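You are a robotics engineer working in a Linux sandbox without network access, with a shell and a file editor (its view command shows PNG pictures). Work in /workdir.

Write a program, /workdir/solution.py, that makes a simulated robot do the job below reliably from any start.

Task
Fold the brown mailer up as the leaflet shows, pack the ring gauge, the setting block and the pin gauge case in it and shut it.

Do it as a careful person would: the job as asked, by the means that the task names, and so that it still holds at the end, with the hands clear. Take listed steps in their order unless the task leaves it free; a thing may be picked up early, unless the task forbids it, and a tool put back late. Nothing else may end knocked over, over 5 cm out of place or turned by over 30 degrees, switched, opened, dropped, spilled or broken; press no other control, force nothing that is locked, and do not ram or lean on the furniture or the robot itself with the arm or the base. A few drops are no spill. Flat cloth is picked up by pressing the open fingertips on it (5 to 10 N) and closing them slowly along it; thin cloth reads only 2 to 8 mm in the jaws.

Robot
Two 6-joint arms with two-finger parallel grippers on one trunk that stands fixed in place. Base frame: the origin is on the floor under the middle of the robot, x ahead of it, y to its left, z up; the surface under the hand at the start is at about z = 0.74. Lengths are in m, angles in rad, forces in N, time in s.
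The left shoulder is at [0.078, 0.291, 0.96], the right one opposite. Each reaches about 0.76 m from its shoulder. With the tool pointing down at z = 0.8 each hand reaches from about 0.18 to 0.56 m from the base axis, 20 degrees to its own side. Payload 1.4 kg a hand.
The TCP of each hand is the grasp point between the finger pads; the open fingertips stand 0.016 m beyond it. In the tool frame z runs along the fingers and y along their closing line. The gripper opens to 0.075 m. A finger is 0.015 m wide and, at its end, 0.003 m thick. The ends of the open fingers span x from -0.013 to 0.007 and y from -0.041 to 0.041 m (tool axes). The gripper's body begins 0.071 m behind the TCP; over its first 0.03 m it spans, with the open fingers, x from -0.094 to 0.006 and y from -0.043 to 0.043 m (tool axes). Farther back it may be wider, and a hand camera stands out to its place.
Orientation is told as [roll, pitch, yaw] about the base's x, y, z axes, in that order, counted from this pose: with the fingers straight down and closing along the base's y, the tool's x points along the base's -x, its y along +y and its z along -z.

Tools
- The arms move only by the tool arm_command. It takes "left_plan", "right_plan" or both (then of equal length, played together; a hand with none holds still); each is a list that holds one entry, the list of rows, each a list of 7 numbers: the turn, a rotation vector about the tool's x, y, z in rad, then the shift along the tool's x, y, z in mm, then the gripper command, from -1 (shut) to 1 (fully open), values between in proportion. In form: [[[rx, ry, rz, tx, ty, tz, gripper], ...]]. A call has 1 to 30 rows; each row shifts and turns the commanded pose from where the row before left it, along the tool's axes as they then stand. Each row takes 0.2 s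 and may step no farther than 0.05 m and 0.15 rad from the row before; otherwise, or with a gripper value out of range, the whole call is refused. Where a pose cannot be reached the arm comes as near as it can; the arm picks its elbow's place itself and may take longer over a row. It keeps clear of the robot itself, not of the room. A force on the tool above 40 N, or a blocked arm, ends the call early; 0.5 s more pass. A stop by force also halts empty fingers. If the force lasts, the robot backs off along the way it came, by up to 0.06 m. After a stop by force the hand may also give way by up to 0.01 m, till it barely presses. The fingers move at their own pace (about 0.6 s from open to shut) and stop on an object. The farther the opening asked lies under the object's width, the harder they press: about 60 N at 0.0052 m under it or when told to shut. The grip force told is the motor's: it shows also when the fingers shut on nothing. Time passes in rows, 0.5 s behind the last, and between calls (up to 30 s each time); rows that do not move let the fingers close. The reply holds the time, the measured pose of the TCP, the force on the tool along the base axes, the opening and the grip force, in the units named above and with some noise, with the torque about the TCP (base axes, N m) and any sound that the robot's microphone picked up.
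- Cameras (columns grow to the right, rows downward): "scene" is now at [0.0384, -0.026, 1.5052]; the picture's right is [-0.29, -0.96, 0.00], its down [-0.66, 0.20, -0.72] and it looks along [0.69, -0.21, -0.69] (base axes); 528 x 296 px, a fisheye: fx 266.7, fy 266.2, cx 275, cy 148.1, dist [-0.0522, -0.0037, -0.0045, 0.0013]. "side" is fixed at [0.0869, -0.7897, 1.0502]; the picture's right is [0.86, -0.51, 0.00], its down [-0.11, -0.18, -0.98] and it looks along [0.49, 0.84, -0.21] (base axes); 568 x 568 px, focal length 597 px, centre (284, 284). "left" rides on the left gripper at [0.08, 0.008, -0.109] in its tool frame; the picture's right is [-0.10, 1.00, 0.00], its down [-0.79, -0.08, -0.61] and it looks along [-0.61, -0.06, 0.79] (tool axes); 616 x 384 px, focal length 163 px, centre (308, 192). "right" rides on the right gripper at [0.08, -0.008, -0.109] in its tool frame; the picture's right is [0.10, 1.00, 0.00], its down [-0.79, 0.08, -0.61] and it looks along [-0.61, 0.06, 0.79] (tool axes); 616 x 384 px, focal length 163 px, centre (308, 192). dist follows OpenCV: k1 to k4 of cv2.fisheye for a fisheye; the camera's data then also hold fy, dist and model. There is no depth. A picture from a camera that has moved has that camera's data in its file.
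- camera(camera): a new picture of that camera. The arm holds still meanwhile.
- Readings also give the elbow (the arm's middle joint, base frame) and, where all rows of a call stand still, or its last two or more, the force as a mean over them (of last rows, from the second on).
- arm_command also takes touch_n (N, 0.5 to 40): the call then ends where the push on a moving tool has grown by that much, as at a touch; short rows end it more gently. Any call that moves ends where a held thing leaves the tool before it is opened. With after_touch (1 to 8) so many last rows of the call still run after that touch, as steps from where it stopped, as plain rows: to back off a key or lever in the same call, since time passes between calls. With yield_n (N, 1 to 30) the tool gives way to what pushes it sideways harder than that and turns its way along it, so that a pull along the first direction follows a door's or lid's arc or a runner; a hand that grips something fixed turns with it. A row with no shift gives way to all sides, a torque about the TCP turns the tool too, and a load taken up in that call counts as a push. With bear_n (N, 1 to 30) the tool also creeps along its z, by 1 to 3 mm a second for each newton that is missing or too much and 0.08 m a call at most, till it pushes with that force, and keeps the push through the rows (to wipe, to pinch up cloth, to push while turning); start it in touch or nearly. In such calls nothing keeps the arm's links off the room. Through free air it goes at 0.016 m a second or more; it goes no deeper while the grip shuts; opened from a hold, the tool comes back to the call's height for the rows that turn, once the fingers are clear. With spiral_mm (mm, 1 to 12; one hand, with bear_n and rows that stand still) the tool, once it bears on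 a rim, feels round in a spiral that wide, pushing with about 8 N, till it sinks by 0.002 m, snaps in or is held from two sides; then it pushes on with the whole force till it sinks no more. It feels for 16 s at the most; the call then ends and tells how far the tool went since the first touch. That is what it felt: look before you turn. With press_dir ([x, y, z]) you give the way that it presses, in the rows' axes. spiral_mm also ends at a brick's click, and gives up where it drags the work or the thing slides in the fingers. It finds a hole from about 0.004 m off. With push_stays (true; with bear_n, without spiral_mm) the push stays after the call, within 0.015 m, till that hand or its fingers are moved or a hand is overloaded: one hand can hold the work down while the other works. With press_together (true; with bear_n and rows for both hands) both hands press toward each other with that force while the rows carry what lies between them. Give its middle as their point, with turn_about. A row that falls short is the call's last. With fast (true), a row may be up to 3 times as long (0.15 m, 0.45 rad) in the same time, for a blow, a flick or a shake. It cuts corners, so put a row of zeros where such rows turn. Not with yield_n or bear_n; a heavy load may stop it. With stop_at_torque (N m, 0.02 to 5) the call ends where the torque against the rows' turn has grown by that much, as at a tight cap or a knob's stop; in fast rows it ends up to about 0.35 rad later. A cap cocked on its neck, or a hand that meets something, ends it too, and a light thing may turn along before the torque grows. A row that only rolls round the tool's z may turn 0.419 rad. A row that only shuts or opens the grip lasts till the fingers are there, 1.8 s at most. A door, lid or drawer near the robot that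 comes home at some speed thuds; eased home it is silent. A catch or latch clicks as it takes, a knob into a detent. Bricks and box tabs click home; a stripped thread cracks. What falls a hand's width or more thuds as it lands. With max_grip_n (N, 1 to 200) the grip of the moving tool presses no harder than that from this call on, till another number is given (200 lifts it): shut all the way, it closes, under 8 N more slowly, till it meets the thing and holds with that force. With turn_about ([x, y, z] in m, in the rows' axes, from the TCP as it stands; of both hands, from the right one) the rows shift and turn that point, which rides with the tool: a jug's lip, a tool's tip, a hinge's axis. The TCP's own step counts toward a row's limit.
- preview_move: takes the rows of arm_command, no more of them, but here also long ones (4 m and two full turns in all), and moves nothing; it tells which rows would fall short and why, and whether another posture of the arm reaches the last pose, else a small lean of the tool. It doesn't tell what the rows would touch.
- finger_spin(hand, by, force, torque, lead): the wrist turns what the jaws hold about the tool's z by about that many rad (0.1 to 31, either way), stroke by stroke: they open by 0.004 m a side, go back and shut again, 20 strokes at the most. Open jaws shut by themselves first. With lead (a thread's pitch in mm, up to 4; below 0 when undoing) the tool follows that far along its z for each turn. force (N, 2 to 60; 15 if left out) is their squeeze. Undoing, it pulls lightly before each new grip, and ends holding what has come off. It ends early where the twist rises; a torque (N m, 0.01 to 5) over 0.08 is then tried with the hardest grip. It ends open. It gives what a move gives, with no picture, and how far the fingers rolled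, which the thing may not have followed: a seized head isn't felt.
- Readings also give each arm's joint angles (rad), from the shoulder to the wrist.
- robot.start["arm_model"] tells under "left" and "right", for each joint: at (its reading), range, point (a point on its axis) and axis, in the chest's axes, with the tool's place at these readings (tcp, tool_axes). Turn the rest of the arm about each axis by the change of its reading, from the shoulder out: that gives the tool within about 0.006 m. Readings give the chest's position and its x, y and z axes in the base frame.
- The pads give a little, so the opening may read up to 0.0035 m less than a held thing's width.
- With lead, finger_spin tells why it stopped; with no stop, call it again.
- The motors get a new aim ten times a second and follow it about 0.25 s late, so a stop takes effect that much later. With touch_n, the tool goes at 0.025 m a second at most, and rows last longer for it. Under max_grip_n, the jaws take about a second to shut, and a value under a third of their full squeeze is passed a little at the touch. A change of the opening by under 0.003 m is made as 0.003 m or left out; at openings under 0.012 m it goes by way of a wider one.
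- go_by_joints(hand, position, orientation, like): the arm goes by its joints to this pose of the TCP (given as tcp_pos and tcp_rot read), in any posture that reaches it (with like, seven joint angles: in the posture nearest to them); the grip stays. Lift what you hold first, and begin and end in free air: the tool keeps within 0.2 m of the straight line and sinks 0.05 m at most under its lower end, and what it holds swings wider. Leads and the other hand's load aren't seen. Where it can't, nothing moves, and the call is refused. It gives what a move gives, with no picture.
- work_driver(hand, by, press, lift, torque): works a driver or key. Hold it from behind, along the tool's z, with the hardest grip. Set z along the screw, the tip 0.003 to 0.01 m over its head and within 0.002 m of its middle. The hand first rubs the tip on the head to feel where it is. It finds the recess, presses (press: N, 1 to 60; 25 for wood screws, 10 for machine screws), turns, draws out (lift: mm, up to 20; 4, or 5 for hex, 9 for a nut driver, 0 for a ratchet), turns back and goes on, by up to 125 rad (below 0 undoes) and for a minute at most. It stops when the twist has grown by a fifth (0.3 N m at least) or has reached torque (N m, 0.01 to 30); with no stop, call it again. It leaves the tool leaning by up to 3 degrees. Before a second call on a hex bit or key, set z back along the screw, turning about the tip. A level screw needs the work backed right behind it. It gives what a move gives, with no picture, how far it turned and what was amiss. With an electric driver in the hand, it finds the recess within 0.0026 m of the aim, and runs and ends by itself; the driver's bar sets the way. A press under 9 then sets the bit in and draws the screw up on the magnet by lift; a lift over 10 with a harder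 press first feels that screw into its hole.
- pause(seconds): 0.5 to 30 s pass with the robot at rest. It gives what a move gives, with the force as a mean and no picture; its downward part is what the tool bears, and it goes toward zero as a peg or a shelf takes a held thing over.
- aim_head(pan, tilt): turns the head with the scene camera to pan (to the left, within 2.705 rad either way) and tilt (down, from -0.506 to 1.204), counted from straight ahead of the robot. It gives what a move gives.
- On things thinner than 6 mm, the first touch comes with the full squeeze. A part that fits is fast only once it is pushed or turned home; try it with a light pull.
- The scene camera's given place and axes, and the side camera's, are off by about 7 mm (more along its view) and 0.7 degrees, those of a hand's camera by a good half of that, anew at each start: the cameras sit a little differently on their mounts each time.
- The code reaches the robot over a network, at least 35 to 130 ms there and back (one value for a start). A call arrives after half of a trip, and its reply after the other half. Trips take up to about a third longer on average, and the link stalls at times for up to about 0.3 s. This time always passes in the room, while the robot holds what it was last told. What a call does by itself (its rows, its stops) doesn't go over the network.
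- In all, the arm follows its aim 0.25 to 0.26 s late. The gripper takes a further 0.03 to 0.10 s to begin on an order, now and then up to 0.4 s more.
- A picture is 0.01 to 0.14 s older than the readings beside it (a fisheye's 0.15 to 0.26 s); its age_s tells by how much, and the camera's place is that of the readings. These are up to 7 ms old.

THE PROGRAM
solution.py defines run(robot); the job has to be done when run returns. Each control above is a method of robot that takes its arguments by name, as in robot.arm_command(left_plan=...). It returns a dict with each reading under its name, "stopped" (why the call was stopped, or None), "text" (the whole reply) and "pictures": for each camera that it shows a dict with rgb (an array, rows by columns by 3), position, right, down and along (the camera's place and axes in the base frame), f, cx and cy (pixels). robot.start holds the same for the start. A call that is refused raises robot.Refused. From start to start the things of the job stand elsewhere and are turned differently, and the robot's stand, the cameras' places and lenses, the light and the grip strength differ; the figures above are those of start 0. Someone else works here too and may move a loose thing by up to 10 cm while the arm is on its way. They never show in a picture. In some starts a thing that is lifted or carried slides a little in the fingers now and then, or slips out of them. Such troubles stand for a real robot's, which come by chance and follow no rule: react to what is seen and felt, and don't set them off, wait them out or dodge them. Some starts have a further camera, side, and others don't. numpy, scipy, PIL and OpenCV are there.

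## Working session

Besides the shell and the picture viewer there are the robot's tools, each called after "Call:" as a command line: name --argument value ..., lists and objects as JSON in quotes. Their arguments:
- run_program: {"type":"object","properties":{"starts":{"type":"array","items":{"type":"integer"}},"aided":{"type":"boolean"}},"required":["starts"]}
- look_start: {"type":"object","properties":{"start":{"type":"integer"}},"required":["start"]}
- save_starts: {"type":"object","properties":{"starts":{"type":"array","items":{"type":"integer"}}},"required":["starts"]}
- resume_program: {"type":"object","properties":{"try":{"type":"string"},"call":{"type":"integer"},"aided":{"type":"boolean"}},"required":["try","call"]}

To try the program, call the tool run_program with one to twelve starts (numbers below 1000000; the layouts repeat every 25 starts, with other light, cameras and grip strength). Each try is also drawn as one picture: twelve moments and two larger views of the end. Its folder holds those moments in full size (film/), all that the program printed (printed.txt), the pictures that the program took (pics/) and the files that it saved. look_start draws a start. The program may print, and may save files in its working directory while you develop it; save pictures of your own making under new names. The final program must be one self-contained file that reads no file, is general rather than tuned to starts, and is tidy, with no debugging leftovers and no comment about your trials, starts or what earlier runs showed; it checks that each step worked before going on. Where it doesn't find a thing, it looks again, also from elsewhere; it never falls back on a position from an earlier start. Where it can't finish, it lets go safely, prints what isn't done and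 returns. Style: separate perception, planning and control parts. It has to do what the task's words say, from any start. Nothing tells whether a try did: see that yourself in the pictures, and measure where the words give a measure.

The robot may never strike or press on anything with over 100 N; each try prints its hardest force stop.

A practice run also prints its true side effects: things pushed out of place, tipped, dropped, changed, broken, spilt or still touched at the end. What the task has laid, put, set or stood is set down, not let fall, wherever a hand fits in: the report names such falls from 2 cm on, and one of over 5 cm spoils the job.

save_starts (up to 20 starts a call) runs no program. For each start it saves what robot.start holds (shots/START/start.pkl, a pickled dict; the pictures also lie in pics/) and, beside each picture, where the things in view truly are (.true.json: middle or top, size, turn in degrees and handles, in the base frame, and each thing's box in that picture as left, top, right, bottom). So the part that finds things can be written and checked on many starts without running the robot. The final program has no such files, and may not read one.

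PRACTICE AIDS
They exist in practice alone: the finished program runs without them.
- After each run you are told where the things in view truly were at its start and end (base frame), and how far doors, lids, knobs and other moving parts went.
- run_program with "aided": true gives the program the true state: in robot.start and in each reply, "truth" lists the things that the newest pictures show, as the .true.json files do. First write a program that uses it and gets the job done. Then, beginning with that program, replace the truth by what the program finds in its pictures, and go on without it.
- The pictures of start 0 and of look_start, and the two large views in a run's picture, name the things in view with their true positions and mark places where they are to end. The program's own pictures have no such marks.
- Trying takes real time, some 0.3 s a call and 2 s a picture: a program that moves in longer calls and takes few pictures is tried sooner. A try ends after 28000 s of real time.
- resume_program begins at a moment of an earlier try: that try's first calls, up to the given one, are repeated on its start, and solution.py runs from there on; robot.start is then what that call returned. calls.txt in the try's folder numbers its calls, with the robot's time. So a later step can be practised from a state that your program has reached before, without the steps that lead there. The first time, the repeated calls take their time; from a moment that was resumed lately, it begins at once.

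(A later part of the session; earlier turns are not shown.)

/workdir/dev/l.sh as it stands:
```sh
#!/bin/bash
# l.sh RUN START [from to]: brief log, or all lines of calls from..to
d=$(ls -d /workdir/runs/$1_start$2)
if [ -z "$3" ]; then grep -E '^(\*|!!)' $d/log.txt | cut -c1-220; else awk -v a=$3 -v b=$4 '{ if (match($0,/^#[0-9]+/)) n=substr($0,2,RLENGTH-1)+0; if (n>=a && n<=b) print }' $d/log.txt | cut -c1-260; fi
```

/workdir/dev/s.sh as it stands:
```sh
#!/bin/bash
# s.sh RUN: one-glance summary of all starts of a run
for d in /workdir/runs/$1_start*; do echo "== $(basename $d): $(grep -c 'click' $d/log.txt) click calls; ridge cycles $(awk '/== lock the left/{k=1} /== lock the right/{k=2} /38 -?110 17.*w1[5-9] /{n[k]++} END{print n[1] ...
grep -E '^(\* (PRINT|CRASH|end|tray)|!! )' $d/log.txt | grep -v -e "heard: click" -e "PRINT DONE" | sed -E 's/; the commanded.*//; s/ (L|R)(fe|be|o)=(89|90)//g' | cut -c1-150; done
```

```bash
cd /workdir && cat src/d_plan2.py src/e_control.py
```

```text
# ----------------------------------------------------------------------------------------------------------------
# Planning: taking, moving and packing the gauges, in the table frame
# ----------------------------------------------------------------------------------------------------------------

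PACKING_LEAN = 24       # the lean at which the hand fits into the open box
SLOTS = {'setting block': -4, 'ring gauge': 47, 'pin gauge case': -50}
OVER_TRAY = [way((-10, 200, 140), (120, 20, 10), OPEN), way((-5, -25, 125), (90, 12, 10), OPEN)]

# way is the waypoint at the gauge, with open jaws; shift is how far from its middle the gauge is taken.
Grasp = namedtuple('Grasp', 'hand way lean shift')


def grasp_way(name, place, heading, lean, shift=0):
    axes = turn(2, heading) @ attitude(180, 0, lean)
    tip = vec(*place[:2], 4 + PAD * abs(sin(lean))) - shift * vec(cos(heading), sin(heading), 0)
    return Way(tip, axes, min(GAUGES[name].width + 30, OPEN))


def hover(way, distance):
    return way.shifted(*(distance * (UP - way.R[:, 2]) / 2))


class Surroundings(namedtuple('Surroundings', 'bench box angles gauges')):
    """What the hands have to keep clear of."""

    def room(self, hand, way):
        """How far a waypoint is from the arm's limits and from obstacles, in degrees or mm."""
        q, margin = way.joints(hand)
        if margin < 0:
            return margin
        corners = [frame.point(solid.corners) for frame, solid in robot_solids(hand, q, way.width, True)]
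        points = np.vstack([(c[:, None] + c).reshape(-1, 3) / 2 for c in corners[:5]] + corners[6:])
        high = points[points[:, 2] > 25]
        frames = panel_frames(self.box, self.angles)
        mailer = min(panel.solid.distance(frames[name].local(high)).min() for name, panel in PANELS.items())
        board = np.maximum((self.bench.far - points[:, 0]) * cos(30) + points[:, 2] * sin(30),
                           np.abs(points[:, 1] - self.bench.left + 600) - 225)
        return min(margin, BEAM.distance(points).min() + 5, mailer, board.min() + 10, self.bench.left + 15 - points[:, 1].max())

    def finger_room(self, name, way):
        fingers = way.tip + np.outer([-1, 1], way.R[:, 1]) * (way.width / 2 + 2)
        return min([GAUGES[other].solid.distance(frame.local(fingers * [1, 1, 0] + 8 * UP)).min() + 3
                    for other, frame in self.gauges.items() if other != name] + [99])

    def grasp(self, name, leans):
        """The best way to take a gauge with one of these leans, or None."""
        gauge, frame = GAUGES[name], self.gauges[name]
        long = gauge.length > gauge.width
        headings = flat_pose(frame)[2] + np.arange(0, 360, 180 if long else 20)
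        options = []
        for hand, heading, lean, shift in product(SIDE, headings, leans, {0, long * (len(leans) > 1) * 0.3 * gauge.length}):
            way = grasp_way(name, frame.p, heading, lean, shift)
            if way.joints(hand)[1] > 3:
                room = min(self.room(hand, way), self.room(hand, hover(way, 60)), self.finger_room(name, way))
                cost = abs(lean - 12) / 10 + shift / 5 + (1 - cos(heading)) * 2 + 10 * (SIDE[hand] * self.box.local(frame.p)[1] < 0)
                options.append((min(room, 20) - cost, room, Grasp(hand, way, lean, shift)))
        options = [option for option in options if option[1] > 4]
        return max(options, key=lambda option: option[0])[2] if options else None

    def parking_way(self, name, grasp, in_the_way):
        """Where to set a held gauge down so that it is out of the way and easy to take again."""
        bench, hand = self.bench, grasp.hand
        places = table_grid(max(bench.near + 70, 330), bench.far - 50, bench.right + 100, bench.left - 70, 20).reshape(-1, 3)
        free = ~in_the_way(name, places, 20) & (SIDE[hand] * self.box.local(places)[:, 1] > 0)
        for other, frame in self.gauges.items():
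            free &= (other == name) | (np.linalg.norm(places - frame.p, axis=1) > 100)
        places = places[free]
        for place in places[np.argsort(np.linalg.norm(places - self.gauges[name].p, axis=1))]:
            heading = atan2(*(place - shoulder(hand))[1::-1])
            ways = [grasp_way(name, place, heading, lean, grasp.shift) for lean in (grasp.lean, PACKING_LEAN)]
            if all(self.room(hand, hover(way, distance)) > 12 for way in ways for distance in (0, 60)):
                return ways[0]
        raise Trouble(f'there is no free place for the {name}')


def folding_space(box, places):
    """A test for places on the table that the blank or the hands pass while the mailer is folded."""
    first, last = places
    path = [flat_frame(*pose) for pose in np.linspace(flat_pose(box), flat_pose(first), 5)]
    zones = [(first, rectangle(140, 290, 0, 260)), (last, rectangle(-140, 140, -305, 305))]
    zones += [(frame, rectangle(-65, 65, -260, 260)) for frame in places]

    def in_the_way(name, points, margin=0):
        distances = [blank_distance(frame.local(points)) for frame in path]
        distances += [Solid.prism(zone, -999, 999).distance(frame.local(points)) for frame, zone in zones]
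        return np.min(distances, 0) < GAUGES[name].length / 2 + 8 + margin
    return in_the_way


def lies_in_tray(frame, box):
    return (np.abs(box.local(frame.p)[:2]) < [HINGE_X, WALL_Y]).all()


def slot_way(name, box):
    """The waypoint at which a held gauge lies in its place in the box."""
    y = SLOTS[name]
    return way((0, y, 4 + PAD * sin(PACKING_LEAN) + CARD), (180, -y / 8, PACKING_LEAN), GAUGES[name].width - 10).out_of(box)


# ----------------------------------------------------------------------------------------------------------------
# Control
# ----------------------------------------------------------------------------------------------------------------

JOINT_FRICTION = vec(0.3, 0.95, 0.75, 0.75, 0.6, 0.45)      # degrees that a joint trails its command
JOINT_STIFFNESS = vec(76, 76, 76, 11, 11.5, 10)             # N m per rad
ROW_SHIFT, ROW_TURN, CALL_ROWS = 49, 0.147, 30


class Arm:
    """Turns the true poses wanted of one hand into rows for its soft, slightly misread joints."""

    def __init__(self, hand, calibration, reply):
        self.hand, self.calibration = hand, calibration
        self.contact = FINGERTIP
        self.restart(reply, 1000 * reply[hand + '_width'])

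    @property
    def offsets(self):
        return self.calibration.offsets[self.hand]

    def true_tcp(self, reply):
        return forward(self.hand, read_joints(reply, self.hand) + self.offsets)

    def restart(self, reply, width):
        """Takes the measured pose as the commanded one, as the robot does after a stop."""
        tcp = self.true_tcp(reply)
        self.command = read_tcp(reply, self.hand)
        self.aim = Way(tcp.point(FINGERTIP), tcp.R, width)
        self.lead = np.zeros(6)

    def give(self, q, force):
        """How far the joints give under a force at the point of contact."""
        if not force.any():
            return np.zeros(6)
        tip = forward(self.hand, q).point(self.contact)
        levers = [(forward(self.hand, q + 0.01 * e).point(self.contact) - tip) / np.radians(0.01) for e in np.eye(6)]
        return np.degrees(np.array(levers) @ force / 1000 / JOINT_STIFFNESS)

    def row(self, way):
        q = way.joints(self.hand)[0]
        self.lead = np.clip(self.lead + 2 * (q - self.aim.joints(self.hand)[0]), -JOINT_FRICTION, JOINT_FRICTION)
        step = self.command.inverse().then(forward(self.hand, q - self.offsets + self.lead + self.give(q, way.force)))
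        spin = Rotation.from_matrix(step.R).as_rotvec()
        part = 1 / max(1, np.linalg.norm(step.p) / ROW_SHIFT, np.linalg.norm(spin) / ROW_TURN)
        self.command, self.aim = self.command.then(nudge(part * np.r_[step.p, np.degrees(spin)])), way
        return [float(v) for v in (*(part * spin), *(part * step.p), np.clip(2 * way.width / OPEN - 1, -1, 1))]


class Hands:
    """Moves both hands along waypoints in the table frame."""

    def __init__(self, robot, calibration):
        self.robot, self.reply = robot, robot.start
        self.arms = {hand: Arm(hand, calibration, self.reply) for hand in SIDE}
        self.carrying = None
        self.clicks = 0

    def aim(self, hand):
        return self.arms[hand].aim

    def tip(self, hand):
        return self.arms[hand].true_tcp(self.reply).point(FINGERTIP)

    def tips(self):
        return {hand: self.tip(hand) for hand in SIDE}

    def width(self, hand):
        return 1000 * self.reply[hand + '_width']

    def grips(self, hand, width):
        return abs(self.width(hand) + 1 - width) < 5 and self.reply[hand + '_grip_force'] > 10

    def sample(self, goals, step):
        """Splits a list of goals, each with a waypoint for every moving hand, into steps of one row."""
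        last = {hand: self.aim(hand) for hand in goals[0]}
        path = []
        for goal in goals:
            goal, count = {hand: way.within_reach(hand) for hand, way in goal.items()}, 1
            for hand in goal:
                a, b = last[hand], goal[hand]
                spin = np.degrees(Rotation.from_matrix(a.R.T @ b.R).magnitude())
                count = max(count, np.linalg.norm(b.tip - a.tip) / step, spin / min(6, 2 + step / 4),
                            np.linalg.norm(b.force - a.force) / 3, abs(b.width - a.width) / step / 2)
            count = int(np.ceil(count - 1e-6))
            path += [{hand: last[hand].toward(goal[hand], (i + 1) / count).within_reach(hand) for hand in goal}
                     for i in range(count)]
            last = goal
        return path

    def move(self, ways, step=30, grip=None):
        """Passes the waypoints of one or both hands together, at most step mm a row."""
        path = self.sample([dict(zip(ways, goal)) for goal in zip(*ways.values())], step)
        holding = {hand: self.aim(hand) for hand in SIDE if hand not in ways and self.aim(hand).force.any()}
        while path:
            done = self.play(path[:CALL_ROWS], {'max_grip_n': grip} if grip else {})
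            if any(not self.aim(hand).force.any() for hand in holding):
                self.play(self.sample([holding], 10)[:CALL_ROWS], {})
            path = path[done:] and self.sample(path[done:], step)

    def play(self, path, options):
        """Makes one call and tells how many of its rows are done. A stop slackens both arms."""
        plans = {hand + '_plan': [[self.arms[hand].row(point[hand]) for point in path]] for hand in path[0]}
        self.reply = self.robot.arm_command(**plans, **options)
        self.clicks += self.reply['text'].count('click')
        stopped = self.reply['stopped'] or ('out of reach' if 'out of reach' in self.reply['text'] else '')
        if not stopped:
            return len(path)
        row = re.search(r'row (\d+)', stopped)
        done = int(row.group(1)) if row else len(path)
        for hand in SIDE:
            self.restart(hand, path[done - 1].get(hand, self.aim(hand)).width)
        if 'left the tool' not in stopped:
            raise Mishap('a move fell short: ' + stopped)
        if self.carrying:
            (name, _, _), self.carrying = self.carrying, None
            raise Mishap(f'the {name} slipped out of the fingers')
        return done

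    def restart(self, hand, width):
        """Commands the pose that a hand is in, since a stop leaves its command unknown."""
        reply = self.reply
        self.arms[hand].restart(reply, width)
        with suppress(self.robot.Refused):
            self.reply = self.robot.go_by_joints(hand=hand, position=list(reply[hand + '_tcp_pos']),
                                                 orientation=list(reply[hand + '_tcp_rot']), like=list(reply[hand + '_joint angles']))

    def follow(self, ways, step, axes=(1, 1, 1)):
        """Like move, but adds to each waypoint what the tip missed the ones before by."""
        bias = {hand: np.zeros(3) for hand in ways}
        for goal in zip(*ways.values()):
            self.move({hand: [way.shifted(*bias[hand])] for hand, way in zip(ways, goal)}, step)
            for hand, way in zip(ways, goal):
                bias[hand] += 0.8 * (way.tip - self.tip(hand)) * axes
                bias[hand] /= max(1, np.linalg.norm(bias[hand]) / 22)

    def perform(self, hand, frame, strokes):
        """Plays strokes that are told for the left hand in a frame."""
        for stroke in strokes:
            self.move({hand: [way.for_hand(hand).out_of(frame) for way in stroke.ways]}, stroke.step, stroke.grip)
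            if stroke.stray and np.linalg.norm(self.tip(hand) - self.aim(hand).tip) > stroke.stray:
                raise Mishap('the finger slipped off the card')
            if stroke.dwell:
                self.robot.pause(seconds=stroke.dwell)

    def back_off(self, hand):
        """Stops pressing, opens the jaws and draws the fingers out the way they point."""
        arm = self.arms[hand]
        arm.contact, tcp = FINGERTIP, arm.true_tcp(self.reply)
        here = Way(tcp.point(FINGERTIP), tcp.R, arm.aim.width)
        free = here.opened(OPEN).shifted(0, 0, (OPEN - self.width(hand)) / 2 * abs(tcp.R[2, 1]))
        self.move({hand: [here, free]}, 8, 200)
        if here.tip[2] < 120:
            away = free.shifted(*(-45 * tcp.R[:, 2]))
            self.move({hand: [away, away.shifted(0, 0, max(0, 120 - away.tip[2]))]}, 12)
```

```bash
cd /workdir && cat src/b_model.py src/c_see2.py src/c_see3.py
```

```text
# ----------------------------------------------------------------------------------------------------------------
# Shapes of the mailer, the gauges and the robot, as convex solids
# ----------------------------------------------------------------------------------------------------------------

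CARD = 2.8
HINGE_Z = CARD / 2
GAUGE_HEIGHT = 16


class Solid(namedtuple('Solid', 'corners planes')):
    """A convex body: its corners, and the planes n.x + d = 0 that bound it."""

    @staticmethod
    def around(corners):
        corners = np.array(corners, float)
        return Solid(corners, np.unique(ConvexHull(corners).equations.round(5), axis=0))

    @staticmethod
    def prism(outline, low, high):
        return Solid.around([(x, y, z) for x, y in outline for z in (low, high)])

    def distance(self, points):
        """How far points lie outside (near corners a little too low)."""
        return (points @ self.planes[:, :3].T + self.planes[:, 3]).max(-1)


def rectangle(x0, x1, y0, y1):
    return [(x0, y0), (x1, y0), (x1, y1), (x0, y1)]


def circle(x, radius, corners=12):
    return [(x + radius * cos(a), radius * sin(a)) for a in np.arange(0, 360, 360 / corners)]


Panel = namedtuple('Panel', 'parent hinge axis outline solid')


def cut_blank():
    """The panels of the flat blank. Each turns about a hinge on its parent, positive toward the box's inside."""
    tuck = [(253.5, 88), (303, 88), (316, 83), (321, 70)]
    panels = {'base': (None, (0, 0), (1, 0), rectangle(-61.5, 61.5, -103.3, 103.3)),
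              'front': ('base', (-61.5, 0), (0, 1), rectangle(-134.5, -61.5, -100, 100)),
              'back': ('base', (61.5, 0), (0, -1), rectangle(61.5, 134.6, -100, 100)),
              'lid': ('back', (134.6, 0), (0, -1), rectangle(134.6, 253.5, -92, 92)),
              'tuck': ('lid', (253.5, 0), (0, -1), tuck + [(x, -y) for x, y in tuck[::-1]])}
    ear = [(63.5, 100), (134.5, 100), (131.5, 136), (117, 159.5), (67, 159.5), (63.5, 156)]
    wing = [(136.5, 92), (246, 92), (223, 157.5), (189, 157.5), (165, 142), (148, 124), (140, 111), (136.5, 100)]
    for hand, s in SIDE.items():
        for name, parent, outline in (
                ('front ear', 'front', [(-x, y) for x, y in ear]), ('back ear', 'back', ear), ('wing', 'lid', wing),
                ('outer', 'base', rectangle(-63, 63, 103.3, 176.3)),
                ('ridge', f'{hand} outer', rectangle(-60, 60, 176.3, 183.1)),
                ('inner', f'{hand} ridge', [(-59.5, 183.1), (59.5, 183.1), (55.5, 254), (-55.5, 254)])):
            panels[f'{hand} {name}'] = (parent, (0, s * outline[0][1]), (s, 0), [(x, s * y) for x, y in outline])
    return {name: Panel(parent, vec(*hinge, HINGE_Z), vec(*axis, 0), np.array(outline), Solid.prism(outline, 0, CARD))
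            for name, (parent, hinge, axis, outline) in panels.items()}


PANELS = cut_blank()
FLAT = {name: 0.0 for name in PANELS if name != 'base'}


def panel_frames(box, angles):
    frames = {'base': box}
    for name in FLAT:
        panel = PANELS[name]
        fold = cv2.Rodrigues(np.radians(angles[name]) * panel.axis)[0]
        frames[name] = frames[panel.parent].then(Frame(panel.hinge - fold @ panel.hinge, fold))
    return frames


def blank_distance(points):
    """How far points on the table, in the box frame, lie outside the flat blank."""
    return np.min([panel.solid.distance(points * [1, 1, 0] + [0, 0, HINGE_Z]) for panel in PANELS.values()], 0)


def blank_outline(spacing=5):
    """Points along the cut edge of the flat blank, with their outward directions."""
    points, normals = [], []
    for panel in PANELS.values():
        for a, b in zip(panel.outline, np.roll(panel.outline, -1, 0)):
            count = int(np.linalg.norm(b - a) / spacing)
            normal = vec(b[1] - a[1], a[0] - b[0], 0) / np.linalg.norm(b - a)
            points += [vec(*(a + (b - a) * (k + 0.5) / count), CARD) for k in range(count)]
            normals += [normal * np.sign(normal[:2] @ (a - panel.outline.mean(0)))] * count
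    points, normals = np.array(points), np.array(normals)
    free = blank_distance(points + 6 * normals) > 3
    return points[free], normals[free]


OUTLINE, OUTWARD = blank_outline()

Gauge = namedtuple('Gauge', 'length width solid margin')


def gauge(length, width, outline):
    solid = Solid.prism(outline, 0, GAUGE_HEIGHT)
    return Gauge(length, width, solid, Solid.around(solid.corners * [1 + 12 / length, 1 + 12 / width, 1.1]))


GAUGES = {'setting block': gauge(60, 28, rectangle(-30, 30, -14, 14)), 'ring gauge': gauge(52, 52, circle(0, 26.3, 16)),
          'pin gauge case': gauge(85, 40, rectangle(-42.5, 42.5, -20, 20))}
HALO = Solid.prism(circle(0, 70, 8), 0, GAUGE_HEIGHT).corners

FINGER = Solid.around([(x, y, z) for x, thick, z in ((8, 4, 17), (-8, 4, 17), (8, 24, -64), (-92, 24, -64),
                                                     (-92, 24, -52), (-36, 9, -16)) for y in (-1, thick)])
HAND_BODY = [Solid.prism(rectangle(-96, 8, -46, 46), -92, -66), Solid.prism(circle(-44, 34), -200, -88)]
HAND_CAMERA = Solid.prism(rectangle(-15, 100, -24, 24), -140, -98)
LINK_SOLIDS = [Solid.prism(circle(0, 50, 8), -45, length + 45) for length in LINKS[1:]]
BEAM = Solid.prism(rectangle(-100, 165, -420, 420), 100, 160)


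def robot_solids(hand, q, width, with_camera):
    """One arm as a list of frames and solids."""
    tcp, ends = forward(hand, q), skeleton(hand, q)
    parts = [(tcp.then(Frame(vec(0, s * width / 2, 0), np.diag([1, s, 1]))), FINGER) for s in (1, -1)]
    parts += [(tcp, solid) for solid in HAND_BODY + [HAND_CAMERA] * with_camera]
    for a, b, solid in zip(ends, ends[1:], LINK_SOLIDS):
        along = b - a
        parts.append((Frame(a, turn(2, atan2(along[1], along[0])) @ turn(1, atan2(np.hypot(*along[:2]), along[2]))), solid))
    return parts


# ----------------------------------------------------------------------------------------------------------------
# Perception: the bench and the gauges
# ----------------------------------------------------------------------------------------------------------------

Bench = namedtuple('Bench', 'near far right left')      # the free part of the table, up to the leaflet


def find_bench(picture, blank):
    grid = table_grid(100, 1000, -850, 750, 4)
    tint, _, shown = picture.from_above(grid)
    green = (cv2.GaussianBlur(tint, (0, 0), 1.5) - GREY_TINT) @ (TABLE_TINT - GREY_TINT) / 0.0065
    card = blank_distance(blank.local(grid)) < 10
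    free = cv2.morphologyEx((shown & (green > 0.6) | card).astype(np.uint8), cv2.MORPH_OPEN, np.ones((3, 3)))
    labels = cv2.connectedComponents(free)[1]
    free = labels == np.median(labels[card])
    x, y = (np.ma.array(grid[..., k], mask=~free) for k in (0, 1))
    return Bench(np.median(x.min(0).compressed()), np.percentile(x.max(0).compressed(), 15),
                 np.percentile(y.min(1).compressed(), 40), np.percentile(y.max(1).compressed(), 60))


class Window:
    """A grid of a picture's pixels around some points, against which drawn solids are scored: by the evidence of
    the pixels that they cover, and by the contrast along their outlines."""

    def __init__(self, picture, points, stride, evidence):
        self.picture, size = picture, np.array(picture.light.shape[::-1])
        pixels = picture.project(points)
        low = np.clip(pixels.min(0), 0, size - 8 * stride).astype(int)
        high = np.clip(pixels.max(0), low + 8 * stride, size).astype(int)
        pixels = np.stack(np.meshgrid(*(np.arange(a, b, stride) for a, b in zip(low, high))), -1)
        self.shape = pixels.shape[:2]
        self.rays = np.ascontiguousarray(picture.rays(pixels).reshape(-1, 3).T, np.float32)
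        clear = (picture.robot_nearness(self.rays) == 0).reshape(self.shape)
        at = pixels[..., 1], pixels[..., 0]
        self.evidence = (clear * evidence(picture.tint[at], picture.light[at])).ravel()
        self.clear = clear.ravel()
        self.contrast = []
        for dx, dy in ((1, 0), (0, 1)):
            slope = np.abs(cv2.Sobel(picture.light, cv2.CV_32F, dx, dy)) / 8
            slope = cv2.dilate(slope, np.ones((1 + dy * (stride - 1), 1 + dx * (stride - 1)), np.uint8))
            both = np.s_[:self.shape[0] - dy, :self.shape[1] - dx], np.s_[dy:, dx:]
            slope = picture.sample(slope, (pixels[both[0]] + pixels[both[1]]) / 2)
            self.contrast.append(clear[both[0]] * clear[both[1]] * (2 * np.tanh(slope / 0.05) - 0.7))

    def draw(self, parts, under=None):
        """Adds solids to a drawing, which holds the nearness and the number of the part that each ray meets."""
        nearness, labels = under or (np.zeros(self.rays.shape[1], np.float32), np.zeros(self.rays.shape[1], np.int8))
        for label, (frame, solid) in enumerate(parts, labels.max() + 1):
            new = self.picture.nearness(frame, solid, self.rays)
            labels, nearness = np.where(new > nearness, np.int8(label), labels), np.maximum(new, nearness)
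        return nearness, labels

    def score(self, drawing):
        labels = drawing[1].reshape(self.shape)
        outlines = labels[:, 1:] != labels[:, :-1], labels[1:] != labels[:-1]
        return self.evidence @ (drawing[1] > 0) + sum(c[on].sum() for c, on in zip(self.contrast, outlines))


def climb(score, values, steps, halvings):
    """Raises a score by changing one value at a time, in ever smaller steps."""
    best = score(values)
    for size in 0.5 ** np.arange(halvings):
        for step in np.tile(np.diag(steps)[np.array(steps) > 0] * size, (2, 1)):
            for sign in (1, -1):
                before = best
                while (trial := score(values + sign * step)) > best:
                    values, best = values + sign * step, trial
                if best > before:
                    break
    return values


def gauge_evidence(name, tint, shade):
    """How much a colour, and a brightness counted from its surroundings, speak for a gauge: from 0 to 1."""
    redness = tint @ [0.645, -0.765]                    # 0 on card and on the table, 0.07 on grey
    red = np.clip((redness - 0.08) / 0.12, 0, 1)
    if name == 'pin gauge case':
        return red
    if name == 'setting block':
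        return np.clip(-shade / 0.7, 0, 1) * (1 - red)
    return np.clip(np.maximum(redness / 0.05, np.minimum(np.abs(shade), 0.4)), 0, 1) * (1 - red)


def find_gauge(picture, name, area, least=0.4, floor=0):
    """The frame of a gauge that lies within an area (x0, x1, y0, y1), or None."""
    gauge = GAUGES[name]
    grid = table_grid(area[0] - 40, area[1] + 40, area[2] - 40, area[3] + 40, 4, floor + 0.7 * GAUGE_HEIGHT)
    tint, light, shown = picture.from_above(grid)
    around = cv2.medianBlur((np.where(shown, light, np.median(light)) * 40).astype(np.uint8), 41) / 40
    within = (grid[..., :2] >= [area[0], area[2]]).all(-1) & (grid[..., :2] <= [area[1], area[3]]).all(-1)
    evidence = gauge_evidence(name, tint, light - around) * shown
    yaws = np.arange(0, 180, 15) if gauge.length > gauge.width else [0]
    score, pose = best_match(evidence, grid, footprint(gauge.solid.distance, 72, 16), yaws, within)
    if score < least:
        return None

    def placed(pose):
        return Frame(vec(*pose[:2], floor), turn(2, pose[2]))
    window = Window(picture, placed(pose).point(HALO), 1,
                    lambda tint, light: gauge_evidence(name, tint, light - np.median(light)) - 0.45)
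    pose = climb(lambda pose: window.score(window.draw([(placed(pose), gauge.solid)])), pose, [4, 4, 8 * (len(yaws) > 1)], 4)
    covered = window.draw([(placed(pose), gauge.solid)])[1] > 0
    return placed(pose) if covered.any() and window.clear[covered].mean() > 0.6 else None


# ----------------------------------------------------------------------------------------------------------------
# Perception: the mailer's pose and folds
# ----------------------------------------------------------------------------------------------------------------

def branch(name):
    """A panel and all that hang on it."""
    return [name] + [part for child in FLAT if PANELS[child].parent == name for part in branch(child)]


def card_evidence(tint, light):
    return 0.5 * np.clip(1 - 2 * tint.sum(-1) / TABLE_TINT.sum(), -1, 1)


def mailer_parts(box, angles, names=PANELS):
    frames = panel_frames(box, angles)
    return [(frames[name], PANELS[name].solid) for name in names]


def mailer_window(picture, box, stride, spare=0):
    space = Solid.prism(rectangle(-170 - spare, 350 + spare, -290 - spare, 290 + spare), 0, 280)
    return Window(picture, box.point(space.corners), stride, card_evidence)


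def fit_box(window, box, angles, size, halvings):
    def score(pose):
        return window.score(window.draw(mailer_parts(flat_frame(*pose), angles)))
    return flat_frame(*climb(score, flat_pose(box), vec(1, 1, 0.4) * size, halvings))


def refind_mailer(picture, box, angles):
    """The box frame that it was, or a rough new one if the picture shows the mailer well away from there."""
    window = mailer_window(picture, box, 3, 120)

    def cover(frame):
        return window.evidence @ (window.draw(mailer_parts(frame, angles))[1] > 0)
    found = flat_frame(*climb(lambda pose: cover(flat_frame(*pose)), flat_pose(box), vec(24, 24, 8), 3))
    return found if cover(found) > 1.15 * max(cover(box), 0) else box


def track_mailer(pictures, box, angles, loose):
    """Fits the box frame and the folds to pictures, the head's first, beginning with what is expected. loose gives
    the range of each fold that may be far from its expected angle."""
    box, angles = refind_mailer(pictures[0], box, angles), dict(angles)
    windows = [mailer_window(picture, box, 4 if picture.camera in SIDE else 1) for picture in pictures]

    def fit_fold(name, tries):
        moving = branch(name)
        rest = [window.draw(mailer_parts(box, angles, [n for n in PANELS if n not in moving])) for window in windows]

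        def score(angle):
            placed = mailer_parts(box, {**angles, name: angle}, moving)
            return sum(window.score(window.draw(placed, under)) for window, under in zip(windows, rest))
        angles[name] = climb(lambda angle: score(angle[0]), vec(max(tries, key=score)), [2], 2)[0]
    for wide in (True, False):
        for name, (low, high) in loose.items():
            fit_fold(name, np.arange(low, high + 1, 3.0) if wide else [angles[name]])
        box = fit_box(windows[0], box, angles, 4 if wide else 2, 3)
    return box, angles
```

```bash
cd /workdir && cat dev/hooks.py; dev/s.sh 110
```

```text
# ---- development hooks (never part of the final program) ----
import pickle, glob, os, sys, time, traceback
FINE = False
LOG = open('log.txt', 'w')
def say(*a): print(*a, file=LOG, flush=True)
TRUE = {'front wall': 'front', 'back wall': 'back', 'lid': 'lid', 'tuck flap': 'tuck'}
SHORT = {'front': 'F', 'back': 'B', 'lid': 'Lid', 'tuck': 'T'}
for _s in SIDE:
    for _t, _n, _k in [('front ear', 'front ear', 'fe'), ('back ear', 'back ear', 'be'), ('outer wall', 'outer', 'o'), ('wall top', 'ridge', 't'), ('inner wall', 'inner', 'i'), ('lid wing', 'wing', 'w')]:
        TRUE[f'{_s} {_t}'] = f'{_s} {_n}'; SHORT[f'{_s} {_n}'] = _s[0].upper() + _k
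def things(tr): return tr['things'] if isinstance(tr, dict) else tr
def ints(v): return '(' + ' '.join('%.0f' % (x + 0.0) for x in np.round(v) + 0.0) + ')'
def enc(v):
    if isinstance(v, tuple) and hasattr(v, '_fields'): return ('@', type(v).__name__, [enc(x) for x in v])
    if isinstance(v, dict): return {k: enc(x) for k, x in v.items()}
    if isinstance(v, (list, tuple)): return type(v)(enc(x) for x in v)
    return v
def dec(v):
    if isinstance(v, tuple) and len(v) == 3 and isinstance(v[0], str) and v[0] == '@': return globals()[v[1]](*[dec(x) for x in v[2]])
    if isinstance(v, dict): return {k: dec(x) for k, x in v.items()}
    if isinstance(v, (list, tuple)): return type(v)(dec(x) for x in v)
    return v
def fields(o, skip): return {k: enc(v) for k, v in o.__dict__.items() if k not in skip and not callable(v)}

class Spy:
    def __init__(s, robot):
        s.robot, s.start, s.Refused = robot, robot.start, robot.Refused
        s.n = 0; s.ang = {}; s.when = {}; s.true = None; s.items = {}; s.G = None; s.shown = {}; s.pics = []; s.job = None; s.z = (0, 0)
        s.see(robot.start)
    def pose(s): return flat_pose((s.G or TABLE).then(flat_frame(*s.true)))
    def item(s, name):
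        t = s.items[name]; return (s.G or TABLE).then(Frame(to_table(t['centre']) - [0, 0, 8], turn(2, t['yaw'])))
    def see(s, r):
        if not r.get('truth'): return ''
        T = {t['name']: t for t in things(r['truth'])}; out = []
        for n, k in TRUE.items():
            if 'brown mailer ' + n in T: s.ang[k] = T['brown mailer ' + n]['now']; s.when[k] = s.n
        s.items.update({n: T[n] for n in GAUGES if n in T})
        m = T.get('brown mailer'); now = {SHORT[k]: ('%.1f' % v if FINE else '%.0f' % (round(v) + 0.0)) for k, v in s.ang.items()}
        if m:
            s.true = vec(m['centre'][0] * 1000, m['centre'][1] * 1000, (m['yaw'] + 180) % 180 - 90)
            now['box'] = ints(s.pose()) + ('' if m['tilt'] < 1 else 't%.0f' % m['tilt'])
        now.update({n.split()[0]: ints([*s.item(n).p, t['yaw'], t['tilt']]) for n, t in s.items.items()})
        out = ['%s=%s' % (k, v) for k, v in now.items() if s.shown.get(k, '0') != v]; s.shown = now
        return '   >> ' + ' '.join(out) if out else ''
    def __getattr__(s, name):
        def call(**k):
            try: r = getattr(s.robot, name)(**k)
            except s.Refused as e: say('!! refused', name, e); raise
            finally: s.n += 1
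            news = s.see(r); s.last = r
            if name == 'arm_command':
                line = ''
                for h in SIDE:
                    if h + '_plan' in k:
                        A = s.job.hands.arms[h]; box = s.job.box or TABLE; tip = A.true_tcp(r).point(FINGERTIP)
                        tilt = np.degrees(Rotation.from_matrix(box.R.T @ A.true_tcp(r).R @ A.aim.R.T @ box.R).as_rotvec())
                        line += ' | %s%d %s e%s F%s w%.0f' % (h[0], len(k[h + '_plan'][0]), ints(box.local(A.aim.tip)), ints((tip - A.aim.tip) @ box.R), ints(r[h + '_wrist_force']), 1000 * r[h + '_width']) + (' a' + ints(tilt) if np.abs(tilt).max() > 2.5 else '')
                say('#%d' % s.n + line + news)
                odd = [l for l in r['text'].split('\n') if l and not l.startswith(('time', 'left_', 'right_', 'chest', 'head pan', 'left joints', 'right joints', 'truth', 'stops so far'))]
                if odd or r['stopped']: say('!! #%d' % s.n, [o[:140] for o in odd])
            elif name == 'camera':
                if news: say('#%d pic %s' % (s.n, k['camera']) + news)
                s.pics.append(dict(n=s.n, cam=k['camera'], pic=r['pictures'][k['camera']], reply={a: b for a, b in {**s.job.hands.reply, **r}.items() if a != 'pictures'}))
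            return r
        return call

class DevJob(Job):
    def __init__(s, robot):
        super().__init__(robot); robot.job = s; s.looks = []
    def survey(s):
        super().survey(); spy = s.robot
        if spy.true is not None: spy.G = s.box.then(flat_frame(*spy.true).inverse())
        say('* blank', ints(flat_pose(s.box)), 'bench', ints(s.bench), 'places', *[ints(flat_pose(p)) for p in s.places], 'offsets', *[ints(o) for o in s.calibration.offsets.values()])
    def look(s, expected=None, **k):
        spy = s.robot; before = dict(box=enc(s.box), angles=dict(s.angles), expected=expected, first=len(spy.pics), kw=k); t = time.time()
        result = super().look(expected, **k); line = '* look #%d %.0fs' % (spy.n, time.time() - t)
        if spy.true is not None:
            line += ' box %s err%s' % (ints(spy.pose()), ints(flat_pose(s.box) - spy.pose()))
            line += ''.join(' %s=%.0f/%s' % (SHORT[n], s.angles[n], '%.0f' % spy.ang.get(n, 0) + '?' * (spy.when.get(n, 0) < spy.n - 2)) for n in FLAT if n in (expected or {}) or abs(s.angles[n] - spy.ang.get(n, 0)) > 8)
            s.looks.append(dict(before, last=len(spy.pics), pose=spy.pose(), true=dict(spy.ang), fresh=[n for n in FLAT if spy.when.get(n, 0) >= spy.n - 2], n=spy.n, step=s.step_name, items={n: enc(spy.item(n)) for n in spy.items}))
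            if USE_TRUTH: s.box = flat_frame(*spy.pose()); s.angles.update({n: a for n, a in spy.ang.items() if spy.when[n] >= spy.n - 2})
        else: line += ' box %s' % ints(flat_pose(s.box)) + ''.join(' %s=%.0f' % (SHORT[n], s.angles[n]) for n in expected or {})
        say(line); return result
    def locate(s, name, *a, **k):
        result = super().locate(name, *a, **k); spy = s.robot
        if name in spy.items and name in s.gauges: say('* locate', name, ints(flat_pose(s.gauges[name])), 'err', ints((flat_pose(s.gauges[name]) - flat_pose(spy.item(name)) + [0, 0, 90]) % [1e9, 1e9, 180] * [0, 0, 1] - [0, 0, 90] + (s.gauges[name].p - spy.item(name).p) * [1, 1, 0]))
        return result
    def seek_in_tray(s, name, hand):
        found = super().seek_in_tray(name, hand); spy = s.robot
        say('* tray', name, found and ints(flat_pose(s.box.inverse().then(found))), 'true', name in spy.items and ints(flat_pose(flat_frame(*spy.pose()).inverse().then(spy.item(name)))))
        spy.pics[-1].update(tray=name, box=enc(s.box), angles=dict(s.angles), items={n: enc(spy.item(n)) for n in spy.items}); return found
    def state(s):
        spy = s.robot
        return dict(job=fields(s, ('robot', 'calibration', 'hands', 'looks')), cal=fields(s.calibration, ('sights',)), hands=fields(s.hands, ('robot', 'reply', 'arms')),
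                    arms={h: fields(A, ('calibration',)) for h, A in s.hands.arms.items()}, spy=fields(spy, ('robot', 'start', 'Refused', 'pics', 'job', 'last')),
                    time=s.hands.reply['time'], q=np.r_[s.hands.reply['left_joint angles'], s.hands.reply['right_joint angles']])
    def restore(s, st):
        s.__dict__.update(dec(st['job'])); s.calibration.__dict__.update(dec(st['cal'])); s.hands.__dict__.update(dec(st['hands'])); s.robot.__dict__.update(dec(st['spy']))
        for h, A in s.hands.arms.items(): A.__dict__.update(dec(st['arms'][h]))

_print = print
def print(*a, **k):
    _print(*a, **k)
    if 'file' not in k: say('* PRINT', *a)

def run(robot):
    spy = Spy(robot); job = DevJob(spy); states = []; first = 0; t0 = time.time()
    if robot.start['time'] > 0:
        q = np.r_[robot.start['left_joint angles'], robot.start['right_joint angles']]
        for f in sorted(glob.glob('/workdir/runs/*/marks.pkl'))[::-1]:
            found = [st for st in pickle.load(open(f, 'rb')) if abs((st['time'] or robot.start['time']) - robot.start['time']) < 15 and np.abs(st['q'] - q).max() < 0.004]
            if found: job.restore(found[-1]); first = [n for n, _ in job.steps()].index(found[-1]['done']) + 1; say('* restored', f, first); break
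        else: raise RuntimeError('no state')
    try:
        for name, step in [('experiment', lambda: experiment(job))] if 'experiment' in globals() else job.steps()[first:]:
            job.step_name = name; say('* == %s (resume at %d; %.0f s real)' % (name, spy.n, time.time() - t0))
            try: step()
            except (Trouble, robot.Refused) as trouble:
                print(f'Could not {name}: {trouble}'); job.picture('scene'); job.give_up() if hasattr(job, 'give_up') else job.recover(); return
            states.append(dict(job.state(), done=name))
            if name == STOP_AFTER: break
        print('DONE')
    except Exception: say('* CRASH', traceback.format_exc()); raise
    finally:
        say('* end', spy.n, ' '.join('%s=%.0f' % (SHORT[k], v) for k, v in spy.ang.items()))
        pickle.dump(states, open('marks.pkl', 'wb'))
        pickle.dump(dict(pics=spy.pics, looks=job.looks, cal=fields(job.calibration, ('sights',))), open('looks.pkl', 'wb'))
TRIES, MISHAPS = 3, 2
== 110_start28: 2 click calls; ridge cycles 7,1
!! #97 ['stopped in row 3 (right hand): the force on the tool passed its limit at 40 N (the readings are from after the stop)
* PRINT Trying again: a move fell short: stopped in row 3 (right hand): the force on the tool passed its limit at 40 N (the readings are from after th
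!! #124 ['stopped in row 5 (right hand): the force on the tool passed its limit at 40 N (the readings are from after the stop)
* PRINT Trying again: a move fell short: stopped in row 5 (right hand): the force on the tool passed its limit at 40 N (the readings are from after th
* CRASH Traceback (most recent call last):
* end 422 F=89 B=89 Lt=80 Li=99 Rt=94 Ri=86 Rw=-2 Lid=-1 Lw=2 T=0
== 110_start29: 2 click calls; ridge cycles 3,
* CRASH Traceback (most recent call last):
* end 368 F=89 B=89 Lt=93 Li=86 Lw=2 Rt=94 Ri=86 Lid=-18 T=0 Rw=-0
== 110_start31: 2 click calls; ridge cycles 3,
* PRINT Could not pack the setting block: the setting block could not be packed
* end 345 F=89 Lt=90 Li=90 Rt=94 Ri=86 Rw=-0 B=89 Lid=-19 Lw=3 T=-0
== 110_start33: 0 click calls; ridge cycles ,
!! #78 ["right hand out of reach, approached as far as the arm can: row 14 (row 14: the arm would meet the robot's body; short by 0.016 m and 0.052 r"
* PRINT Could not clear the gauges out of the way: a move fell short: out of reach
!! #85 ["right hand out of reach, approached as far as the arm can: row 1 (row 1: the arm would meet the robot's body; short by 0.028 m and 0.105 rad"
* end 87 F=0 B=-0 Lfe=-0 Lo=0 Lt=0 Li=0 Rfe=-0 Rbe=0 Ro=-0 Rt=0 Ri=0 Lbe=0 Lw=0 Rw=0 Lid=-0 T=-0
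== 110_start34: 2 click calls; ridge cycles 2,2
* CRASH Traceback (most recent call last):
* end 354 F=89 Lt=92 Li=88 Lw=2 Rt=94 Ri=86 B=89 Lid=-21 Rw=-0 T=0
== 110_start39: 0 click calls; ridge cycles ,
!! #303 ['stopped in row 2 (left hand): the force on the tool passed its limit at 40 N (the readings are from after the stop)
* PRINT Trying again: a move fell short: stopped in row 2 (left hand): the force on the tool passed its limit at 40 N (the readings are from after the
!! #315 ["left hand out of reach, approached as far as the arm can: row 8 (row 8: the arm would meet the robot's body; short by 0.018 m and 0.017 rad)
* PRINT Trying again: a move fell short: out of reach
!! #322 ["left hand out of reach, approached as far as the arm can: row 1 (row 1: the arm would meet the robot's body; short by 0.009 m and 0.035 rad)
!! #327 ["left hand out of reach, approached as far as the arm can: row 1 (row 1: the arm would meet the robot's body; short by 0.011 m and 0.035 rad)
* PRINT Could not lock the left side wall: too much went wrong; at last a move fell short: out of reach
!! #334 ["left hand out of reach, approached as far as the arm can: row 2 (row 2: the arm would meet the robot's body; short by 0.027 m and 0.105 rad)
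!! #337 ["right hand out of reach, approached as far as the arm can: row 4 (row 4: the arm would meet the robot's body; short by 0.017 m and 0.035 rad
!! refused go_by_joints it found no way there; nothing moved
* end 339 F=92 B=61 Lbe=84 Lo=-7 Lt=-2 Li=93 Ro=6 Rt=6 Ri=5 Lid=-19 Lw=-4 Rw=-1 T=-0
```

```bash
cd /workdir && dev/l.sh 110 28 88 128; echo; dev/l.sh 110 31 330 345; echo ; dev/l.sh 110 33 | head -30;  dev/l.sh 110 33 70 87
```

```text
#89 | r9 (190 -5 58) e(1 2 0) F(0 -1 -2) w0   >> box=(333 2 -1)
#90 | r13 (0 -240 120) e(-2 1 2) F(0 2 -1) w70
* look #91 1s box (333 2 -1) err(3 0 0)
#92 | r13 (0 10 12) e(-3 -3 -2) F(0 0 2) w0
#93 | r7 (0 10 7) e(-5 -7 -1) F(-1 -2 25) w0
#94 | l16 (200 185 30) e(-1 0 2) F(-7 -2 1) w0
#95 | l9 (200 122 10) e(-1 4 -4) F(5 3 -2) w0   >> Lw=28
#96 | l7 (199 82 22) e(0 9 -4) F(5 5 -4) w0   >> B=4 Lid=1 Lw=50 box=(333 1 -2)
#97 | l30 (86 70 135) e(115 20 -115) F(1 0 0) w0 a(4 -4 9)   >> F=1 B=1 Lw=34 box=(333 -3 -9)
!! #97 ['stopped in row 3 (right hand): the force on the tool passed its limit at 40 N (the readings are from after the stop); the commanded pose is ']
* PRINT Trying again: a move fell short: stopped in row 3 (right hand): the force on the tool passed its limit at 40 N (the readings are from after the stop); the commanded pose is now the measured one
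#100 | l6 (201 91 51) e(-2 4 -12) F(0 0 -2) w75   >> F=2 B=10 Lid=4 Lw=51 box=(336 -6 -14)t2
#101 | l8 (193 129 120) e(0 1 -2) F(0 -1 -2) w75   >> F=1 B=0 Lw=25 box=(336 -6 -15)
#102 | r6 (3 6 18) e(1 -2 0) F(-1 0 -3) w75   >> box=(332 -5 -15)
#103 | r10 (-6 -15 120) e(2 1 3) F(1 1 -1) w75
#104 | l14 (0 240 120) e(-1 -1 1) F(3 1 0) w72
#105 | r8 (0 -240 120) e(-1 0 -2) F(-4 2 -1) w72
* look #108 3s box (332 -5 -15) err(4 -1 0) B=-1/-0? Lid=0/4? Lw=27/25?
#109 | l11 (9 135 10) e(0 -1 -1) F(0 1 2) w0 | r11 (9 -135 10) e(-4 -3 -2) F(0 0 1) w0
#110 | l2 (9 135 5) e(-3 1 0) F(0 -1 11) w0 | r2 (9 -135 5) e(-6 -6 -1) F(0 -1 10) w0
#111 | l7 (-21 138 5) e(2 2 1) F(4 -2 4) w0 | r7 (35 -127 5) e(-15 -7 0) F(-4 -1 9) w0 a(-2 4 0)   >> box=(332 -1 -9)
* look #112 1s box (332 -1 -9) err(4 -1 0)
#113 | l5 (-30 134 5) e(5 2 1) F(4 0 4) w0 | r5 (45 -129 5) e(-16 -5 0) F(-8 -2 12) w0 a(-1 4 0)   >> box=(333 1 -3)
* look #114 1s box (333 1 -3) err(4 -1 1)
#115 | l2 (-23 135 5) e(6 1 1) F(5 0 4) w0 | r2 (33 -134 5) e(-17 -4 0) F(-5 -1 10) w0 a(-1 4 0)   >> box=(332 0 -1)
* look #116 1s box (332 0 -1) err(4 0 0)
#117 | l11 (-13 136 96) e(3 4 1) F(0 1 -2) w0 | r11 (13 -138 96) e(-2 2 2) F(0 -1 -1) w0
#118 | l8 (0 240 120) e(0 1 -1) F(1 0 0) w70 | r8 (0 -240 120) e(0 0 -1) F(2 0 0) w70
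* look #119 1s box (332 0 -1) err(4 1 0)
#120 | r13 (0 10 12) e(-4 -3 -2) F(-1 -2 2) w0
#121 | r7 (0 10 7) e(-5 -6 -1) F(-2 -4 26) w0
#122 | l16 (200 185 30) e(-2 -1 0) F(-7 -2 1) w0   >> box=(332 1 -1)
#123 | l9 (200 122 10) e(-1 3 -3) F(7 2 -3) w0   >> Lid=0 Lw=29
#124 | l7 (199 82 22) e(0 23 -9) F(0 0 -1) w0   >> Lw=32 box=(333 -5 -5)
!! #124 ['stopped in row 5 (right hand): the force on the tool passed its limit at 40 N (the readings are from after the stop); the commanded pose is ']
* PRINT Trying again: a move fell short: stopped in row 5 (right hand): the force on the tool passed its limit at 40 N (the readings are from after the stop); the commanded pose is now the measured one
#127 | l6 (199 106 44) e(-1 1 -6) F(1 0 -1) w74   >> F=2 B=8 Lid=3 Lw=50 box=(334 -11 -11)t2
#128 | l9 (191 143 120) e(0 1 -2) F(3 0 -1) w75   >> F=1 B=0 Lw=25 box=(334 -10 -11)

#331 | l19 (-154 368 64) e(-3 -2 -2) F(0 -2 2) w58
#333 | l3 (-153 354 131) e(0 -1 1) F(-1 1 -2) w58
#334 | l16 (-9 338 265) e(-1 -3 -3) F(-5 0 -3) w0 | r16 (-9 -352 265) e(1 -1 -1) F(-1 1 -1) w0
* locate setting block (216 385 99) err (-376 226 65)
#336 | l17 (-162 372 65) e(-2 -2 -2) F(0 -1 3) w58
#338 | l3 (-161 365 134) e(0 -3 0) F(-1 2 -2) w58
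#339 | l14 (-9 338 265) e(-1 -1 -3) F(-4 -1 -3) w0 | r14 (-9 -352 265) e(1 -1 -1) F(-2 0 -2) w0
* locate setting block (215 389 94) err (-377 230 60)
* PRINT Could not pack the setting block: the setting block could not be packed
#342 | l6 (-10 337 270) e(-1 -3 -3) F(-5 1 -3) w75
#343 | r6 (-8 -353 272) e(0 -1 -3) F(-2 0 -2) w75
#344 | l13 (0 240 120) e(-2 -3 -3) F(-1 1 2) w72
#345 | r13 (0 -240 120) e(-2 0 -3) F(2 -1 1) w72
* end 345 F=89 Lfe=90 Lbe=90 Lo=90 Lt=90 Li=90 Rfe=90 Rbe=90 Ro=90 Rt=94 Ri=86 Rw=-0 B=89 Lid=-19 Lw=3 T=-0

* == find the mailer (resume at 0; 0 s real)
* blank (287 29 -20) bench (208 644 -538 542) places (309 0 0) (375 0 0) offsets (0 -1 1 1 0 -1) (1 -1 2 -1 1 -2)
* == clear the gauges out of the way (resume at 43; 59 s real)
* locate pin gauge case (466 -290 161) err (-3 1 1)
* locate ring gauge (476 232 0) err (-5 -2 -43)
* locate setting block (488 390 28) err (1 1 -1)
* locate ring gauge (567 318 0) err (-4 -2 -46)
* locate pin gauge case (467 -376 172) err (-3 1 2)
!! #78 ["right hand out of reach, approached as far as the arm can: row 14 (row 14: the arm would meet the robot's body; short by 0.016 m and 0.052 r"]
* PRINT Could not clear the gauges out of the way: a move fell short: out of reach
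!! #85 ["right hand out of reach, approached as far as the arm can: row 1 (row 1: the arm would meet the robot's body; short by 0.028 m and 0.105 rad"]
* end 87 F=0 B=-0 Lfe=-0 Lo=0 Lt=0 Li=0 Rfe=-0 Rbe=0 Ro=-0 Rt=0 Ri=0 Lbe=0 Lw=0 Rw=0 Lid=-0 T=-0
#70 | r8 (314 -318 40) e(-3 -1 -2) F(-2 0 0) w39   >> pin=(470 -377 35 169 1)
#71 | r2 (314 -318 25) e(-2 -1 -4) F(1 0 0) w39   >> pin=(471 -377 19 169 0)
#72 | r2 (315 -317 13) e(-4 -2 -5) F(-1 0 0) w39   >> pin=(471 -377 5 169 1)
#73 | r2 (315 -317 8) e(-6 -2 -5) F(-1 1 6) w39   >> pin=(469 -377 1 169 1)
#74 | r8 (310 -319 5) e(1 5 0) F(2 1 1) w64   >> pin=(470 -377 0 169 0)
#75 | r11 (310 -319 110) e(-1 3 -1) F(0 1 -1) w64
#76 | l7 (-32 325 265) e(-2 -1 0) F(2 0 1) w0 | r7 (208 -322 265) e(-1 -1 1) F(-1 -2 -2) w0
* locate pin gauge case (467 -376 172) err (-3 1 2)
#78 | l16 (0 240 120) e(-9 7 13) F(-2 0 -1) w61 a(2 2 11) | r16 (0 -240 120) e(41 -16 28) F(2 0 2) w62 a(-4 0 -9)
!! #78 ["right hand out of reach, approached as far as the arm can: row 14 (row 14: the arm would meet the robot's body; short by 0.016 m and 0.052 r"]
* PRINT Could not clear the gauges out of the way: a move fell short: out of reach
#82 | l2 (-9 248 133) e(0 1 0) F(-1 0 0) w75
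#83 | r2 (41 -256 148) e(0 0 0) F(0 0 0) w75
#84 | l2 (0 240 120) e(-1 -1 -1) F(-4 0 0) w70
#85 | r2 (0 -240 120) e(41 -16 28) F(1 1 0) w75 a(-4 0 -9)
!! #85 ["right hand out of reach, approached as far as the arm can: row 1 (row 1: the arm would meet the robot's body; short by 0.028 m and 0.105 rad"]
* end 87 F=0 B=-0 Lfe=-0 Lo=0 Lt=0 Li=0 Rfe=-0 Rbe=0 Ro=-0 Rt=0 Ri=0 Lbe=0 Lw=0 Rw=0 Lid=-0 T=-0
```

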